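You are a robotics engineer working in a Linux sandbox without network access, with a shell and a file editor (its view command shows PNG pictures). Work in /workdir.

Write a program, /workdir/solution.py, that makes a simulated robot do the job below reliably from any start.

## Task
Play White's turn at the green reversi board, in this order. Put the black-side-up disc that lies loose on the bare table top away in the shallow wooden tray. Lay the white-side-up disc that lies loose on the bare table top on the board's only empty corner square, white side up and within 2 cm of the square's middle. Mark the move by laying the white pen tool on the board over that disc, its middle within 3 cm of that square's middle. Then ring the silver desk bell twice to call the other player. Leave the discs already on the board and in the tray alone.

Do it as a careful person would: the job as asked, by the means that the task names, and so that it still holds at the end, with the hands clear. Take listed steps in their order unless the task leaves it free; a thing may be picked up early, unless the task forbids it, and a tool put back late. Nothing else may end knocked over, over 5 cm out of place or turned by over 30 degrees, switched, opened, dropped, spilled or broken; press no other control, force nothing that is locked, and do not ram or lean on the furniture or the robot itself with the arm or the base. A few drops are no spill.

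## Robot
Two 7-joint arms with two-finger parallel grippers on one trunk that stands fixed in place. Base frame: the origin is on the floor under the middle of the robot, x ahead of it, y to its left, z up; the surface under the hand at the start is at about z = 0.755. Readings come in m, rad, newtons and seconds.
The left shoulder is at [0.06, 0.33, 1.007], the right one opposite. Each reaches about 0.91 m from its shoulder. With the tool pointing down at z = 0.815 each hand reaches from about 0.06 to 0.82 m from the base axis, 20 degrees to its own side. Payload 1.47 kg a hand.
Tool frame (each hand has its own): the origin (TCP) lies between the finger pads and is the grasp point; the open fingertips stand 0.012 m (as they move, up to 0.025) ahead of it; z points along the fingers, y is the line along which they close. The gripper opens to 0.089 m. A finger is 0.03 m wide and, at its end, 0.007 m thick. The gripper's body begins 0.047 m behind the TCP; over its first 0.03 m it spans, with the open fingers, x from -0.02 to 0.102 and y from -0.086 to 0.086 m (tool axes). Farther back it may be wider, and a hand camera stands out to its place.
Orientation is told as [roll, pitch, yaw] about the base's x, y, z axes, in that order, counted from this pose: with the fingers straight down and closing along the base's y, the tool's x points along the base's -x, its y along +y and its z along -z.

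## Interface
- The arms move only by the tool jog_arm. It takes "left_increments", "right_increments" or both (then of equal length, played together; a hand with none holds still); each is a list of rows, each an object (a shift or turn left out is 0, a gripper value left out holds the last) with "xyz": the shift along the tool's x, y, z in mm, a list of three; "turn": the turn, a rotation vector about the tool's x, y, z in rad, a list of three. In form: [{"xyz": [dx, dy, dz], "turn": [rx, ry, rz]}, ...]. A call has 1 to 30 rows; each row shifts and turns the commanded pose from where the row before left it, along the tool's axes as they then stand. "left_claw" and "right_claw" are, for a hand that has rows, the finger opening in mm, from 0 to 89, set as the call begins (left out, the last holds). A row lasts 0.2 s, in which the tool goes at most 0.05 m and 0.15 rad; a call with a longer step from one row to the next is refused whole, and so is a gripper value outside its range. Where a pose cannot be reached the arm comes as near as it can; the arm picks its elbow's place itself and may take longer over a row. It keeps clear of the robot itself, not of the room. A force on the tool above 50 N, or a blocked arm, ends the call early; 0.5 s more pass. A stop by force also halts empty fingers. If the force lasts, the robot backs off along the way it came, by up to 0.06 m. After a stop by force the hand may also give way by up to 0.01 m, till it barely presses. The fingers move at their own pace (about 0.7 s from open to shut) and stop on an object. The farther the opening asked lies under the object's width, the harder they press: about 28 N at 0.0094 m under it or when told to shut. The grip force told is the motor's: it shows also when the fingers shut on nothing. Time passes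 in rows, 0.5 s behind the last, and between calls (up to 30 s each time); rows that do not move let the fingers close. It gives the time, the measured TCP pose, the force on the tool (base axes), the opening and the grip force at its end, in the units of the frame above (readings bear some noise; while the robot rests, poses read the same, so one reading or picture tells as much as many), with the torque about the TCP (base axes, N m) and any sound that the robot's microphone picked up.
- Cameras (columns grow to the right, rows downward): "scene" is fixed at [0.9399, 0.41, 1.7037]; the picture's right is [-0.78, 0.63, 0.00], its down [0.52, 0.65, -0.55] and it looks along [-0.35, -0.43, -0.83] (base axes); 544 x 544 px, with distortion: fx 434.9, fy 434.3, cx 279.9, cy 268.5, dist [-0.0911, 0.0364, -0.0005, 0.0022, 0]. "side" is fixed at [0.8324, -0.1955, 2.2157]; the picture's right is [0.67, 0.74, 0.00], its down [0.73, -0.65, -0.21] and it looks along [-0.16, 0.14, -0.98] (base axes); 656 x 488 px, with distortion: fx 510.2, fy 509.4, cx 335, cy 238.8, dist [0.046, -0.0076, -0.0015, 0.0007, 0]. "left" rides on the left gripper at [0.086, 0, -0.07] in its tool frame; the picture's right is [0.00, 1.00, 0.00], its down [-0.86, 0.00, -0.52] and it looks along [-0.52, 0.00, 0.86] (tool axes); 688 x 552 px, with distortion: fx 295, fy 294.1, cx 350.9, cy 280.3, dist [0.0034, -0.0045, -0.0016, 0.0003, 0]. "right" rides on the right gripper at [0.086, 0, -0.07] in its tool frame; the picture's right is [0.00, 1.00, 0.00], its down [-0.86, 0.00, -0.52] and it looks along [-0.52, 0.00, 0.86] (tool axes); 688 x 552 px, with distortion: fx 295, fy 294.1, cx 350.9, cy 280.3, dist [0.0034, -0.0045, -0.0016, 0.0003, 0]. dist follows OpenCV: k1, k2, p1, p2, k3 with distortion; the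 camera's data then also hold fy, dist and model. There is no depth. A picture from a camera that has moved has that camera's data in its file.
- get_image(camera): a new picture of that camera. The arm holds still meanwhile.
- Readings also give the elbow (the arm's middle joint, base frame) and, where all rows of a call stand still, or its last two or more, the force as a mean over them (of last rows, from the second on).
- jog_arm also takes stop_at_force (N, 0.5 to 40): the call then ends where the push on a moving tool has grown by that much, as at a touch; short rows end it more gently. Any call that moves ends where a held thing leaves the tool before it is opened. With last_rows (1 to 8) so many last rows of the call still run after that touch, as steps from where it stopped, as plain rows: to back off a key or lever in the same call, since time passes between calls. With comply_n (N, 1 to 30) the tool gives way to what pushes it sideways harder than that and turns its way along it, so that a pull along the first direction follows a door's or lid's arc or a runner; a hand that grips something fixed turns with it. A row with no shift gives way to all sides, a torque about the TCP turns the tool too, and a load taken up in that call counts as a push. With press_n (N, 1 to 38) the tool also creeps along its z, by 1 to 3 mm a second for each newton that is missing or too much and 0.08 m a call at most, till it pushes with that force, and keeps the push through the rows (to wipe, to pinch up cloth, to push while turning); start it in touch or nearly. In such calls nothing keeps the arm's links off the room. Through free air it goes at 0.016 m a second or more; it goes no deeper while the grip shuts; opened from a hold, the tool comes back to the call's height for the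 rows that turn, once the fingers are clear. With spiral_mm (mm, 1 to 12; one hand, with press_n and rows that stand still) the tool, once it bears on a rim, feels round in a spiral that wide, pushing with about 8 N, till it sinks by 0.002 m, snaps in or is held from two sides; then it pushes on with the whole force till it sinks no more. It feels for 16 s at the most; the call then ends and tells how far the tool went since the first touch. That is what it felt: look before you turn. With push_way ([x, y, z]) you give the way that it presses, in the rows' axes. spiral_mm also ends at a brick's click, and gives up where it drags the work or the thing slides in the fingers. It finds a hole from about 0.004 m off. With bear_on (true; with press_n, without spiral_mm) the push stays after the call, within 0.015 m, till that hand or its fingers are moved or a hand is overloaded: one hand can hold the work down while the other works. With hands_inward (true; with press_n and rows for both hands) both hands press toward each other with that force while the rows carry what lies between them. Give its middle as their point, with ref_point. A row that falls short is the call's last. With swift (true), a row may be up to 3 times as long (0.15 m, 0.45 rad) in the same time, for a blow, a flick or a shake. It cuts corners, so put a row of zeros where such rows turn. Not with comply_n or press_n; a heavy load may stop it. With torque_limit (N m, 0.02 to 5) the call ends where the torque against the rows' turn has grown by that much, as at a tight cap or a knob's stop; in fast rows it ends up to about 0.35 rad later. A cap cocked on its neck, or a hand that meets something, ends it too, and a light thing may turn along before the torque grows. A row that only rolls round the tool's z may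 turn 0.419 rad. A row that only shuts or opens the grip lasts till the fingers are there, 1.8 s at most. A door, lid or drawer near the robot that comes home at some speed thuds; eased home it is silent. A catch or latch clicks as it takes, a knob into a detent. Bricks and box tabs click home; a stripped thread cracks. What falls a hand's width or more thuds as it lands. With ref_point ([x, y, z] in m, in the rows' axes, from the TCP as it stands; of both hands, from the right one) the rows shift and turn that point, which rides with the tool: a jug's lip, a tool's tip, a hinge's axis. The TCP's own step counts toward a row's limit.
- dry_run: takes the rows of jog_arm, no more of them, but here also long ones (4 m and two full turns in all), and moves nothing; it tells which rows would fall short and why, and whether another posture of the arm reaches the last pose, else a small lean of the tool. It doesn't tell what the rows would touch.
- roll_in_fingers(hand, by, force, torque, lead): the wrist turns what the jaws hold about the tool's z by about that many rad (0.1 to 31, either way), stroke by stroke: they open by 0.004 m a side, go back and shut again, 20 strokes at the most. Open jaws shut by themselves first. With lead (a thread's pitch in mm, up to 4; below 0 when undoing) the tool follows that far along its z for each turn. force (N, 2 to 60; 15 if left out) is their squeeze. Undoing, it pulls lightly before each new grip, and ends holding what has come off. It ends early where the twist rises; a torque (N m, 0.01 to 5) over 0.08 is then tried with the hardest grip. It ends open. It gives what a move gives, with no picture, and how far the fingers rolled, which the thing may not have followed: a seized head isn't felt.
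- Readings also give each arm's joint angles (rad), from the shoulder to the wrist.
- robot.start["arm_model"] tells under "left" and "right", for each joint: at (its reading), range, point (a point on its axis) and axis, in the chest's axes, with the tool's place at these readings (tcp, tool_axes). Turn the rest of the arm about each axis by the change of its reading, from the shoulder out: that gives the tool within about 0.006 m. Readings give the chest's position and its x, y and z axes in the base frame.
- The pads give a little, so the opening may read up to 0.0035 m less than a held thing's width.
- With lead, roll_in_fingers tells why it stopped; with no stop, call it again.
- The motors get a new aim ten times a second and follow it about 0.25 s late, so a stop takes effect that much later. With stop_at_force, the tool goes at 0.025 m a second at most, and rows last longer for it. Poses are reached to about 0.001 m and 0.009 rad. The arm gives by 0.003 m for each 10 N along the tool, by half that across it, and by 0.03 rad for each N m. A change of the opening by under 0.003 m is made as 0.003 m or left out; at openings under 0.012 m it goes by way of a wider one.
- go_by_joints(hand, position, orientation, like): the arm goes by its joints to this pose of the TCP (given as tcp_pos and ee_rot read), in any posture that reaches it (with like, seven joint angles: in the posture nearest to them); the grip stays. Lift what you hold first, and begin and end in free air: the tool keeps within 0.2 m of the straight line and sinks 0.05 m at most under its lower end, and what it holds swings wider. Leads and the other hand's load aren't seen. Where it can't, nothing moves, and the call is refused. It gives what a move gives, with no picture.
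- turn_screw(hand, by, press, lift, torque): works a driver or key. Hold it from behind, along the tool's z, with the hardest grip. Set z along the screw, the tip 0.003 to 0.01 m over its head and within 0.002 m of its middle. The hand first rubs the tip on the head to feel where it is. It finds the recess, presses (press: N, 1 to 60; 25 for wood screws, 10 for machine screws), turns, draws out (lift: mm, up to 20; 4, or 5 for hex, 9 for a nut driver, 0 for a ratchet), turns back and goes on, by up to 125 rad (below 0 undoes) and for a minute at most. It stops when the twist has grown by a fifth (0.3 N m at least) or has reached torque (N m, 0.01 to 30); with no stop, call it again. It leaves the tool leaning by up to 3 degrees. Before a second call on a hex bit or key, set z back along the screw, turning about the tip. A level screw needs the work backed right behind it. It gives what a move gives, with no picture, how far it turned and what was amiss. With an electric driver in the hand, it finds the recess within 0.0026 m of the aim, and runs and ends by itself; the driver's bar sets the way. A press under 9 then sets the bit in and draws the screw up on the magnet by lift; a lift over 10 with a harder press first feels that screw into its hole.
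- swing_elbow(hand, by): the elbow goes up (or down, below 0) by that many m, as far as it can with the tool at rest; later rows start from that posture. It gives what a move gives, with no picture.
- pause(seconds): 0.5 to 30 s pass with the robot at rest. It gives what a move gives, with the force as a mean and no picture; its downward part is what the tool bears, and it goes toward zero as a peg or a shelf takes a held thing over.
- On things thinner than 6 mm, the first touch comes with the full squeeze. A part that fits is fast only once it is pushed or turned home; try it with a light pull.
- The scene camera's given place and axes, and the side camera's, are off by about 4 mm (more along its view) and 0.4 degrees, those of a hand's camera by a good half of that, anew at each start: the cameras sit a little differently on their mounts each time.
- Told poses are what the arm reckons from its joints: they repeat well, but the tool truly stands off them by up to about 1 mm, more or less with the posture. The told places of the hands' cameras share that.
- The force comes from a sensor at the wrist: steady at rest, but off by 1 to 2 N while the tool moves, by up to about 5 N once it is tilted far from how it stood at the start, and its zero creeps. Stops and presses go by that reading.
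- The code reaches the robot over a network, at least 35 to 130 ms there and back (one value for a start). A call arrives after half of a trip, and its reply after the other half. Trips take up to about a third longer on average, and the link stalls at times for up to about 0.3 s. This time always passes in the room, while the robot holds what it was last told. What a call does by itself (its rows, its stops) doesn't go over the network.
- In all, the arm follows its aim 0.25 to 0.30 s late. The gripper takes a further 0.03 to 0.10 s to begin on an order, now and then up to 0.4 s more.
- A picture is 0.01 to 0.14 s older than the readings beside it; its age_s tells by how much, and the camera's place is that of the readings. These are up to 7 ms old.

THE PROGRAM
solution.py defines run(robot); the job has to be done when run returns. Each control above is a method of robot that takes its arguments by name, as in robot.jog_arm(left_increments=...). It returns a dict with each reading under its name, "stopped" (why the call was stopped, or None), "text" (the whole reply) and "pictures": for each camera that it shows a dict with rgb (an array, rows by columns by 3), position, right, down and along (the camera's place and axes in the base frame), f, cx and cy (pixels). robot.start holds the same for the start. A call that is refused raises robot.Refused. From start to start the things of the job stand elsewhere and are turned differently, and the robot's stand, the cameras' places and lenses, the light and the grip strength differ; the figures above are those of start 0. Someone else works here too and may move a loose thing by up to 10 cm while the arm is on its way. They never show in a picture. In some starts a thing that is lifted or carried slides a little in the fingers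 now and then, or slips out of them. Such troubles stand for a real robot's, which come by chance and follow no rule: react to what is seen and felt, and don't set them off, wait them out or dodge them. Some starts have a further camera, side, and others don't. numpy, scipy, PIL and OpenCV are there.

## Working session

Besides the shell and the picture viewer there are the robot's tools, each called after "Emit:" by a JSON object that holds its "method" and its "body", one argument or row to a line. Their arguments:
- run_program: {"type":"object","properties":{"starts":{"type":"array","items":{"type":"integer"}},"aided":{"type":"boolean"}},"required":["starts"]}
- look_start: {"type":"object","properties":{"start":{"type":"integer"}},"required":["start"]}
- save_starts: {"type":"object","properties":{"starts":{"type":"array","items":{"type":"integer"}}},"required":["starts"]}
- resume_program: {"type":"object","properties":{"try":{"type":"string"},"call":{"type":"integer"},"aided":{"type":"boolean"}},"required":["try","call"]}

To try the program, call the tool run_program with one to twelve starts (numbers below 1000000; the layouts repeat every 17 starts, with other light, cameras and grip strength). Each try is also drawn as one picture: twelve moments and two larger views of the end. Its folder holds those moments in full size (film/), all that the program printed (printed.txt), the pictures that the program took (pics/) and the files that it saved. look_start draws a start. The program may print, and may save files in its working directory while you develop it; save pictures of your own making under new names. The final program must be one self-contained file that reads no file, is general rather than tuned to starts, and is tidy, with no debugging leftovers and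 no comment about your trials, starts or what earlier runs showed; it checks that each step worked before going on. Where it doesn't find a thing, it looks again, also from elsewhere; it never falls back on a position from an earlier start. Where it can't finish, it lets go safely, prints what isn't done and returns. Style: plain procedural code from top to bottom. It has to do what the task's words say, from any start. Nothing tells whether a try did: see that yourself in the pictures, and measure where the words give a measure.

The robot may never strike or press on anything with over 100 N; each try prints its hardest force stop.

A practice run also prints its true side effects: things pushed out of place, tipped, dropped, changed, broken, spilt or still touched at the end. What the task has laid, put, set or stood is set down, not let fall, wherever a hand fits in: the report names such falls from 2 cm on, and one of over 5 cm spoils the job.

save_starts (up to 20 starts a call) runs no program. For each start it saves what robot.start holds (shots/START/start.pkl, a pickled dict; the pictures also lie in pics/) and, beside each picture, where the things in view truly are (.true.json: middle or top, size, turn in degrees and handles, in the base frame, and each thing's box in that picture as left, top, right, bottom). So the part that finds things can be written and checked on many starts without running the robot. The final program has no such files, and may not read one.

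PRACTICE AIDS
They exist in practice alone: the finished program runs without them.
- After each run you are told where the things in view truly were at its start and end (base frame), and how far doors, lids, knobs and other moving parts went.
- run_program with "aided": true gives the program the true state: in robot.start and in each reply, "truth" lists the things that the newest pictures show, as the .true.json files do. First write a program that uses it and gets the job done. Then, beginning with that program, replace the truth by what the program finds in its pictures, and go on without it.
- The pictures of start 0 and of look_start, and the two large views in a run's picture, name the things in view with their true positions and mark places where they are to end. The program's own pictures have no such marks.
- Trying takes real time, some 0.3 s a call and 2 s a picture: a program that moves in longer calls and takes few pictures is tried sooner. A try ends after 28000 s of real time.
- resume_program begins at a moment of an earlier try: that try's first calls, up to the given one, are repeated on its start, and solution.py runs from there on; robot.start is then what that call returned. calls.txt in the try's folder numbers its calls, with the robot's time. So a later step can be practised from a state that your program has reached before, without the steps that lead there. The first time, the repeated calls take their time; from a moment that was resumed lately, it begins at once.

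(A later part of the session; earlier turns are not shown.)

```bash
cd /workdir; cat > dev/aided.py <<'E'
import numpy as np, pickle
from scipy.spatial.transform import Rotation as Rot
R0=np.diag([-1.,1,-1]); UP=np.array([0,0,1.])
SH={'left':np.array([0.06,0.33,1.007]),'right':np.array([0.06,-0.33,1.007])}
S={}
def tip(w): return np.interp(w,[0,.02,.03,.045,.055,.07,.089],[.0247,.0254,.025,.0238,.0222,.0187,.0124])
def axes(yaw,lean=(0,0,0)): return Rot.from_rotvec(lean).as_matrix()@Rot.from_euler('z',yaw).as_matrix()@R0
def tcp(h): return np.array(S['r'][h+'_tcp_pos'])
def meas(h): return Rot.from_euler('xyz',S['r'][h+'_ee_rot']).as_matrix()@R0
def note(r,tag,h):
    S['r']=r
    ex=[l for l in r['text'].split('\n') if not l.startswith(('left','right','chest','clock'))]
    print(f"{r['clock']:6.1f} {tag} {h} {r[h+'_tcp_pos']} w={r[h+'_width']} g={r[h+'_grip_force']} F={r[h+'_ft_force']} q7={r[h+'_joint angles'][6]}",[e[:150] for e in ex])
def az(h,p): return np.arctan2(p[1]-SH[h][1],p[0]-SH[h][0])
def pick_yaw(h,p,yaw,period=np.pi):
    a=S['aim'][h]; s=1 if h=='left' else -1
    q=S['r'][h+'_joint angles'][6]
    best=None
    for k in range(-6,7):
        y=yaw+k*period
        q7=q+s*((y-a['yaw'])-(az(h,p)-az(h,a['pos'])))
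        c=abs(y-a['yaw'])+100*max(0,abs(q7)-2.7)
        if best is None or c<best[0]: best=(c,y)
    return best[1]
def move(h,p,yaw=None,lean=(0,0,0),claw=None,step=0.04,tag='move',**kw):
    a=S['aim'][h]; p=np.array(p,float); lean=np.array(lean,float)
    if yaw is None: yaw=a['yaw']
    n=max(1,int(np.ceil(max(np.linalg.norm(p-a['pos'])/step,(abs(yaw-a['yaw'])+np.linalg.norm(lean-a['lean']))/0.135))))
    rows=[]; P=a['pos']; R=a['R']
    for i in range(1,n+1):
        t=i/n; Pn=a['pos']+t*(p-a['pos']); Rn=axes(a['yaw']+t*(yaw-a['yaw']),a['lean']+t*(lean-a['lean']))
        rows.append({'xyz':(R.T@(Pn-P)*1000).tolist(),'turn':Rot.from_matrix(R.T@Rn).as_rotvec().tolist()}); P,R=Pn,Rn
    for i in range(0,n,30):
        k={h+'_increments':rows[i:i+30]}
        if claw is not None: k[h+'_claw']=claw*1000
        r=S['robot'].jog_arm(**k,**kw); note(r,tag,h)
        if r['stopped']: break
    if r['stopped'] or np.linalg.norm(tcp(h)-p)>0.003:
        R=meas(h); y=np.arctan2(-R[0,1],R[1,1]); y+=2*np.pi*np.round((yaw-y)/2/np.pi)
        if not r['stopped']: print('   SHORT',np.round(tcp(h)-p,4))
        S['aim'][h]={'pos':tcp(h),'yaw':y,'lean':lean,'R':R}
    else: S['aim'][h]={'pos':p+0.3*(tcp(h)-p),'yaw':yaw,'lean':lean,'R':R}
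    return r
def grip(h,w):
    r=S['robot'].jog_arm(**{h+'_increments':[{}],h+'_claw':w*1000}); note(r,'grip',h); return r[h+'_width']
def snap(c,tag):
    r=S['robot'].get_image(camera=c); S['n']+=1
    pickle.dump({'pic':r['pictures'][c],'truth':r['truth'],'reading':{k:v for k,v in S['r'].items() if k not in('pictures','truth','arm_model')},'cam':c},open(f"p{S['n']:02d}_{tag}_{c}.pkl",'wb'))
    S['truth']=r['truth']
    for i,nm in((0,'black'),(2,'white'),(4,'pen')):
        t=r['truth'][i]; old=S['was'].get(nm); c=np.array(t['centre'])
        if old is None or np.linalg.norm(old-c)>0.0015: print('      truth',nm,t['centre'],'yaw',t['yaw'],'tilt',t['tilt'],'rel L',np.round(c-tcp('left'),3),'rel R',np.round(c-tcp('right'),3))
        S['was'][nm]=c
    return r['truth']
def back(yaw): return -np.array([np.cos(yaw),np.sin(yaw),0])
def look(h,p,yaw,height,off,tag,claw=None):
    q=np.array(p)+back(yaw)*(off-0.086)+UP*(height-0.07)
    if tcp(h)[2]<0.83 and np.linalg.norm((q-tcp(h))[:2])>0.03: move(h,[*tcp(h)[:2],0.84])
    move(h,q,yaw,claw=claw,tag='look'); return snap(h,tag)
ZT=0.7244
def pick(h,idx,tag,w,yawf):
    for att in range(5):
        t=S['truth'][idx]; p=np.array(t['centre']); yaw=pick_yaw(h,p,yawf(t))
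        t=look(h,p,yaw,0.2,0.03,tag+'_high',0.089)[idx]
        if np.linalg.norm(np.array(t['centre'])-p)>0.01: print('   MOVED before high look'); continue
        z0=t['foot_top_z'][0]
        if idx==4:
            a=np.radians(t['yaw']); p=p+Rot.from_euler('z',a).apply([-0.008,-0.0045,0])
        move(h,[*p[:2],z0+0.05],yaw,claw=w+0.018)
        t2=snap(h,tag+'_low')[idx]
        if np.linalg.norm(np.array(t['centre'])-t2['centre'])>0.003: print('   MOVED before low look'); continue
        move(h,[*p[:2],z0+0.018],step=0.003,stop_at_force=3,tag='touch')
        zt=tcp(h)[2]-tip(S['r'][h+'_width'])
        move(h,[*p[:2],zt+tip(w)+0.001])
        got=grip(h,0)
        r=move(h,[*p[:2],zt+tip(w)+0.016],tag='lift')
        snap(h,tag+'_held')
        if abs(S['r'][h+'_width']-w)<0.005 and not r['stopped']: return True
        print('   NOT HELD'); move(h,tcp(h)+UP*0.04,claw=0.06)
    return False
def holding(h,w): return abs(S['r'][h+'_width']-w)<0.005
def carry_place(h,idx,tag,w,goal,yaw,zc):
    r=move(h,[*tcp(h)[:2],zc],tag='rise')
    if not r['stopped']: r=move(h,[*goal[:2],zc],yaw,tag='carry')
    if r['stopped'] or not holding(h,w):
        print('   LOST'); snap(h,tag+'_lost'); note(S['robot'].pause(seconds=1.0),'pause',h); snap('scene',tag+'_lost'); move(h,tcp(h)+UP*0.04,claw=0.06); return False
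    t=snap(h,tag+'_over')[idx]
    off=np.array(t['centre'])-tcp(h); q=goal-off
    r=move(h,[*q[:2],zc])
    r=move(h,[*q[:2],goal[2]+0.018],step=0.003,stop_at_force=3,tag='down')
    if not holding(h,w): print('   LOST going down')
    grip(h,w+0.005)
    move(h,tcp(h)+UP*0.03)
    look(h,goal,yaw,0.18,0.03,tag+'_done',0.089)
    return True
def run(robot):
    S.update(robot=robot,r=robot.start,n=0,was={},truth=robot.start['truth'],aim={})
    for h in SH: S['aim'][h]={'pos':tcp(h),'yaw':0.,'lean':np.zeros(3),'R':meas(h)}
    T=S['truth']; tray=np.array(T[1]['top']); sq=np.array(T[3]['top']); bell=np.array(T[6]['centre'])
    move('right',[0.38,-0.33,0.98])
    yt=pick_yaw('left',tray,0.)
    look('left',tray,yt,0.2,0.01,'tray',0.089)
    for k in range(4):
        if pick('left',0,'black',0.034,lambda t:yt) and carry_place('left',0,'black',0.034,tray+[0.0215,0,0],pick_yaw('left',tray,0.),0.742+0.025+0.012): break
    move('left',[0.38,0.35,0.98])
    yc=pick_yaw('right',sq,0.)
    look('right',sq+[0.04,-0.04,0],yc,0.24,0.03,'corner',0.089)
    for k in range(4):
        if pick('right',2,'white',0.034,lambda t:yc) and carry_place('right',2,'white',0.034,sq+[0,-0.003,0],pick_yaw('right',sq,0.),0.784+0.025+0.012): break
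    for k in range(4):
        if pick('right',4,'pen',0.011,lambda t:np.radians(t['yaw'])) and carry_place('right',4,'pen',0.011,sq+[0,0,0.0064],pick_yaw('right',sq,0.),0.784+0.025+0.012): break
    move('right',[0.38,-0.33,0.98])
    a=az('left',bell); d=np.array([np.cos(a),np.sin(a),0]); dist=np.linalg.norm((bell-SH['left'])[:2])
    yb=pick_yaw('left',bell,a+np.pi,2*np.pi)
    base=np.array([*bell[:2],ZT])
    look('left',base-d*max(0,dist-0.77),yb,0.24,0.0,'bell',0.089)
    tilt=max(0,(dist-0.69)/0.24); lean=np.cross(d,UP)*tilt
    zt=axes(yb,lean)[:,2]
    move('left',bell+UP*0.05-zt*0.025,yb,lean,claw=0)
    snap('left','bell_low')
    move('left',bell+UP*0.018-zt*0.025,yb,lean)
    for k in range(2):
        move('left',bell-UP*0.008-zt*0.025,yb,lean,step=0.002,stop_at_force=4,tag='press')
        move('left',bell+UP*0.018-zt*0.025,yb,lean)
    move('left',bell+UP*0.08-zt*0.025,yb,lean)
    move('left',[0.38,0.35,0.98])
    snap('scene','end')
E
cp dev/aided.py solution.py
```

```text
(no output)
```

Emit:
{"method": "run_program", "body": {
  "starts": [0,14],
  "aided": true
}}

```text
start 0: the program ran to its end; ended at 101 s after 81 calls; force stops 0; side effects: none; picture: runs/006_start0/film.png
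truly, at the start (base frame, m): reversi disc middle [0.369, 0.165, 0.728], turned 121.0 degrees; disc tray top [0.545, 0.2, 0.729], turned -90.0 degrees; reversi disc middle [0.416, 0.051, 0.728], turned 37.0 degrees; board square a eight top [0.603, -0.053, 0.778], turned -90.0 degrees; pen tool middle [0.353, -0.011, 0.73], turned -90.0 degrees; reversi board middle [0.75, -0.2, 0.769], turned -90.0 degrees; bell plunger middle [0.74, 0.17, 0.783], slid to -0.0 (shut 0.0, open 0.005); reversi disc middle [0.602, -0.139, 0.781], turned 78.0 degrees; reversi disc middle [0.645, -0.093, 0.781], turned 179.0 degrees; reversi disc middle [0.643, -0.137, 0.781], turned -70.0 degrees; reversi disc middle [0.601, -0.178, 0.781], turned -171.0 degrees; reversi disc middle [0.644, -0.18, 0.781], turned 41.0 degrees; reversi disc middle [0.687, -0.136, 0.781], turned 142.0 degrees; reversi disc middle [0.604, -0.221, 0.781], turned -60.0 degrees; reversi disc middle [0.645, -0.219, 0.781], turned 115.0 degrees; reversi disc middle [0.691, -0.178, 0.781], turned -144.0 degrees
truly, at the end (base frame, m): reversi disc middle [0.566, 0.2, 0.733], turned 121.0 degrees; disc tray top [0.545, 0.2, 0.729], turned -90.0 degrees; reversi disc middle [0.603, -0.056, 0.781], turned 39.0 degrees; board square a eight top [0.603, -0.053, 0.778], turned -90.0 degrees; pen tool middle [0.603, -0.052, 0.79], turned 0.0 degrees; reversi board middle [0.75, -0.2, 0.769], turned -90.0 degrees; bell plunger middle [0.74, 0.17, 0.783], slid to -0.0 (shut 0.0, open 0.005); reversi disc middle [0.603, -0.304, 0.781], turned 51.0 degrees; reversi disc middle [0.605, -0.349, 0.781], turned 88.0 degrees; reversi disc middle [0.601, -0.263, 0.781], turned -23.0 degrees; reversi disc middle [0.604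, -0.221, 0.781], turned -60.0 degrees; reversi disc middle [0.563, 0.25, 0.733], turned -90.0 degrees; reversi disc middle [0.529, 0.2, 0.733], turned -40.0 degrees; hand gel cap middle [0.508, -0.58, 0.805], turned -70.0 degrees; reversi disc middle [0.645, -0.307, 0.781], turned 14.0 degrees; reversi disc middle [0.646, -0.35, 0.781], turned -77.0 degrees
truly, parts that move: bell plunger slides from 0 (shut) to 5 (open) mm: -0 at the start, -0 to 4.8 on the way, -0 at the end; zero key slides from 0 (shut) to 2 (open) mm: -0 at the start, -0 to -0 on the way, -0 at the end; count key slides from 0 (shut) to 3 (open) mm: -0 at the start, -0 to -0 on the way, -0 at the end
1, -0.0031, 0.7507] w=0.0129 g=27.7 F=[0.1, 0.0, 0.3] q7=-0.709 []
  66.7 lift right [0.3476, -0.0031, 0.7653] w=0.0129 g=28.0 F=[0.0, -0.6, -0.2] q7=-0.707 []
      truth pen [0.351, -0.011, 0.745] yaw -90.0 tilt 0 rel L [-0.029 -0.36  -0.236] rel R [ 0.003 -0.008 -0.02 ]
  67.8 rise right [0.3475, -0.0034, 0.8209] w=0.0123 g=27.6 F=[-0.4, -0.1, 0.1] q7=-0.712 []
  71.6 carry right [0.6019, -0.0525, 0.8213] w=0.0123 g=27.9 F=[-0.1, -0.3, -0.1] q7=-2.604 []
      truth pen [0.61, -0.049, 0.801] yaw 0.0 tilt 0 rel L [ 0.23  -0.398 -0.18 ] rel R [ 0.008  0.003 -0.02 ]
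  72.5 move right [0.5942, -0.0567, 0.8211] w=0.0123 g=27.5 F=[0.1, 0.2, -0.2] q7=-2.604 []
  74.3 down right [0.595, -0.0566, 0.8106] w=0.0123 g=28.3 F=[0.1, -0.2, 0.8] q7=-2.601 ["stopped in row 6 (right hand): the force on the tool changed by as much as was asked; the commanded pose now lies on the row's line, as far along as t"]
  75.7 grip right [0.595, -0.0566, 0.8107] w=0.0157 g=0.0 F=[-0.1, -0.3, 0.1] q7=-2.601 []
  77.3 move right [0.5944, -0.0575, 0.84] w=0.0157 g=0.0 F=[0.1, -0.2, 0.9] q7=-2.604 []
  78.5 look right [0.6585, -0.0528, 0.8947] w=0.0885 g=0.0 F=[0.1, 0.1, 0.5] q7=-2.653 []
      truth pen [0.603, -0.052, 0.79] yaw 0.0 tilt 1 rel L [ 0.223 -0.401 -0.191] rel R [-0.055  0.001 -0.105]
  82.2 move right [0.3808, -0.3297, 0.9797] w=0.0885 g=0.0 F=[-0.2, -0.2, 0.1] q7=-3.056 []
  85.5 look left [0.6564, 0.1896, 0.8943] w=0.0888 g=0.1 F=[-0.1, 0.0, -0.2] q7=0.305 []
  86.9 move left [0.7383, 0.1702, 0.8569] w=0.0 g=23.1 F=[0.0, -0.2, -0.4] q7=0.239 []
  88.6 move left [0.7395, 0.1688, 0.8268] w=0.0 g=22.6 F=[0.0, -0.1, -0.1] q7=0.25 []
  91.9 press left [0.7396, 0.1697, 0.8076] w=0.0 g=21.7 F=[-0.1, -0.2, 1.1] q7=0.267 ['heard: click', "stopped in row 14 (left hand): the force on the tool changed by as much as was asked; the commanded pose now lies on the row's line, as far along as t"]
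  92.7 move left [0.7388, 0.17, 0.8243] w=0.0 g=23.2 F=[-0.1, 0.2, -0.4] q7=0.251 []
  95.7 press left [0.7389, 0.1697, 0.8073] w=0.0 g=21.5 F=[-0.2, 0.1, 1.2] q7=0.257 ['heard: click', "stopped in row 12 (left hand): the force on the tool changed by as much as was asked; the commanded pose now lies on the row's line, as far along as t"]
  97.3 move left [0.7383, 0.1702, 0.8249] w=0.0 g=22.7 F=[0.2, -0.2, -0.1] q7=0.258 []
  98.5 move left [0.7385, 0.1699, 0.886] w=0.0 g=22.9 F=[0.0, -0.1, 0.0] q7=0.225 []
 101.3 move left [0.3783, 0.3478, 0.9797] w=0.0 g=22.3 F=[-0.3, -0.1, -0.2] q7=-0.642 []

start 14: the program ran to its end; ended at 88 s after 74 calls; force stops 0; side effects: none; picture: runs/006_start14/film.png
truly, at the start (base frame, m): reversi disc middle [0.435, 0.081, 0.728], turned 73.0 degrees; disc tray top [0.595, 0.1, 0.729], turned -90.0 degrees; reversi disc middle [0.449, -0.041, 0.728], turned 92.0 degrees; board square a eight top [0.653, -0.153, 0.778], turned -90.0 degrees; pen tool middle [0.402, -0.115, 0.73], turned -90.0 degrees; reversi board middle [0.8, -0.3, 0.769], turned -90.0 degrees; bell plunger middle [0.79, 0.07, 0.783], slid to -0.0 (shut 0.0, open 0.005); reversi disc middle [0.613, 0.15, 0.733], turned -90.0 degrees; reversi disc middle [0.579, 0.1, 0.733], turned -40.0 degrees; disc tray middle [0.595, 0.1, 0.733], turned -90.0 degrees; reversi disc middle [0.652, -0.239, 0.781], turned 78.0 degrees; reversi disc middle [0.651, -0.278, 0.781], turned -171.0 degrees; reversi disc middle [0.612, 0.05, 0.733], turned 10.0 degrees; reversi disc middle [0.654, -0.321, 0.781], turned -60.0 degrees; reversi disc middle [0.693, -0.237, 0.781], turned -70.0 degrees; reversi disc middle [0.695, -0.193, 0.781], turned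 179.0 degrees
truly, at the end (base frame, m): reversi disc middle [0.617, 0.1, 0.733], turned 73.0 degrees; disc tray top [0.595, 0.1, 0.729], turned -90.0 degrees; reversi disc middle [0.654, -0.155, 0.781], turned 92.0 degrees; board square a eight top [0.653, -0.153, 0.778], turned -90.0 degrees; pen tool middle [0.653, -0.152, 0.79], turned 0.0 degrees; reversi board middle [0.8, -0.3, 0.769], turned -90.0 degrees; bell plunger middle [0.791, 0.07, 0.783], slid to -0.0 (shut 0.0, open 0.005); reversi disc middle [0.651, -0.363, 0.781], turned -23.0 degrees; reversi disc middle [0.654, -0.32, 0.781], turned -60.0 degrees; reversi disc middle [0.651, -0.278, 0.781], turned -171.0 degrees; reversi disc middle [0.653, -0.403, 0.781], turned 51.0 degrees; reversi disc middle [0.652, -0.238, 0.781], turned 78.0 degrees; reversi disc middle [0.655, -0.448, 0.781], turned 88.0 degrees; reversi disc middle [0.695, -0.319, 0.781], turned 115.0 degrees; reversi disc middle [0.694, -0.28, 0.781], turned 41.0 degrees; reversi disc middle [0.697, -0.361, 0.781], turned -134.0 degrees
truly, parts that move: bell plunger slides from 0 (shut) to 5 (open) mm: -0 at the start, -0 to 4.9 on the way, -0 at the end; zero key slides from 0 (shut) to 2 (open) mm: -0 at the start, -0 to -0 on the way, -0 at the end; count key slides from 0 (shut) to 3 (open) mm: -0 at the start, -0 to -0 on the way, -0 at the end
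.1078, 0.7505] w=0.0129 g=27.4 F=[-0.1, -0.4, 0.4] q7=-0.161 []
  56.7 lift right [0.397, -0.1081, 0.7653] w=0.0129 g=26.8 F=[-0.1, -0.4, -0.3] q7=-0.182 []
      truth pen [0.401, -0.116, 0.745] yaw -90.0 tilt 0 rel L [ 0.021 -0.466 -0.235] rel R [ 0.004 -0.008 -0.02 ]
  57.7 rise right [0.3965, -0.1084, 0.821] w=0.0129 g=3.7 F=[0.2, -0.2, -0.3] q7=-0.253 []
  60.9 carry right [0.6524, -0.1533, 0.8212] w=0.0123 g=27.0 F=[0.0, -0.7, -0.3] q7=-2.269 []
      truth pen [0.661, -0.15, 0.794] yaw 0.0 tilt 1 rel L [ 0.281 -0.5   -0.186] rel R [ 0.009  0.003 -0.027]
  61.7 move right [0.6444, -0.1563, 0.8218] w=0.0123 g=26.6 F=[-0.1, -0.8, 0.2] q7=-2.251 []
  63.0 down right [0.6444, -0.1558, 0.8173] w=0.0123 g=26.5 F=[-0.1, -0.3, 0.6] q7=-2.251 ["stopped in row 4 (right hand): the force on the tool changed by as much as was asked; the commanded pose now lies on the row's line, as far along as t"]
  64.0 grip right [0.6444, -0.1558, 0.8172] w=0.0156 g=0.0 F=[-0.1, -0.4, 0.0] q7=-2.251 []
  64.8 move right [0.6436, -0.1567, 0.8468] w=0.0156 g=0.0 F=[-0.3, -0.3, 0.0] q7=-2.269 []
  66.0 look right [0.7094, -0.154, 0.8943] w=0.0885 g=0.1 F=[0.2, -0.4, 0.1] q7=-2.468 []
      truth pen [0.653, -0.152, 0.79] yaw 0.0 tilt 1 rel L [ 0.273 -0.502 -0.19 ] rel R [-0.056  0.002 -0.104]
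  68.7 move right [0.3804, -0.3314, 0.9795] w=0.0885 g=0.0 F=[-0.2, -0.2, 0.4] q7=-2.302 []
  73.5 look left [0.7049, 0.1002, 0.8942] w=0.0888 g=0.1 F=[-0.1, 0.3, 0.5] q7=-0.283 []
  74.8 move left [0.7816, 0.073, 0.8558] w=0.0 g=21.9 F=[0.6, 0.0, -0.4] q7=-0.365 []
  75.8 move left [0.7811, 0.0727, 0.8238] w=0.0 g=22.0 F=[0.4, 0.0, -0.2] q7=-0.386 []
  78.9 press left [0.7821, 0.0718, 0.8053] w=0.0 g=22.1 F=[0.0, 0.3, 1.1] q7=-0.387 ['heard: click', "stopped in row 13 (left hand): the force on the tool changed by as much as was asked; the commanded pose now lies on the row's line, as far along as t"]
  79.7 move left [0.781, 0.074, 0.8231] w=0.0 g=22.2 F=[0.6, 0.2, -0.5] q7=-0.386 []
  82.8 press left [0.7815, 0.0735, 0.8049] w=0.0 g=20.8 F=[0.0, 0.4, 0.9] q7=-0.394 ['heard: click', "stopped in row 13 (left hand): the force on the tool changed by as much as was asked; the commanded pose now lies on the row's line, as far along as t"]
  83.6 move left [0.7815, 0.0731, 0.8232] w=0.0 g=22.2 F=[0.7, 0.1, -1.0] q7=-0.382 []
  84.8 move left [0.7822, 0.0731, 0.8864] w=0.0 g=21.5 F=[0.9, -0.2, -0.1] q7=-0.337 []
  87.9 move left [0.3798, 0.3494, 0.9794] w=0.0 g=21.8 F=[0.0, 0.1, -0.3] q7=-0.86 []
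```

```bash
cd /workdir; python3 - <<'E'
s=open('dev/aided.py').read()
s=s.replace("S={}\n","S={}\ndef print(*a):\n    with open('log.txt','a') as f: f.write(' '.join(map(str,a))+'\\n')\n",1)
open('dev/aided.py','w').write(s)
E
cp dev/aided.py solution.py
```

```text
(no output)
```

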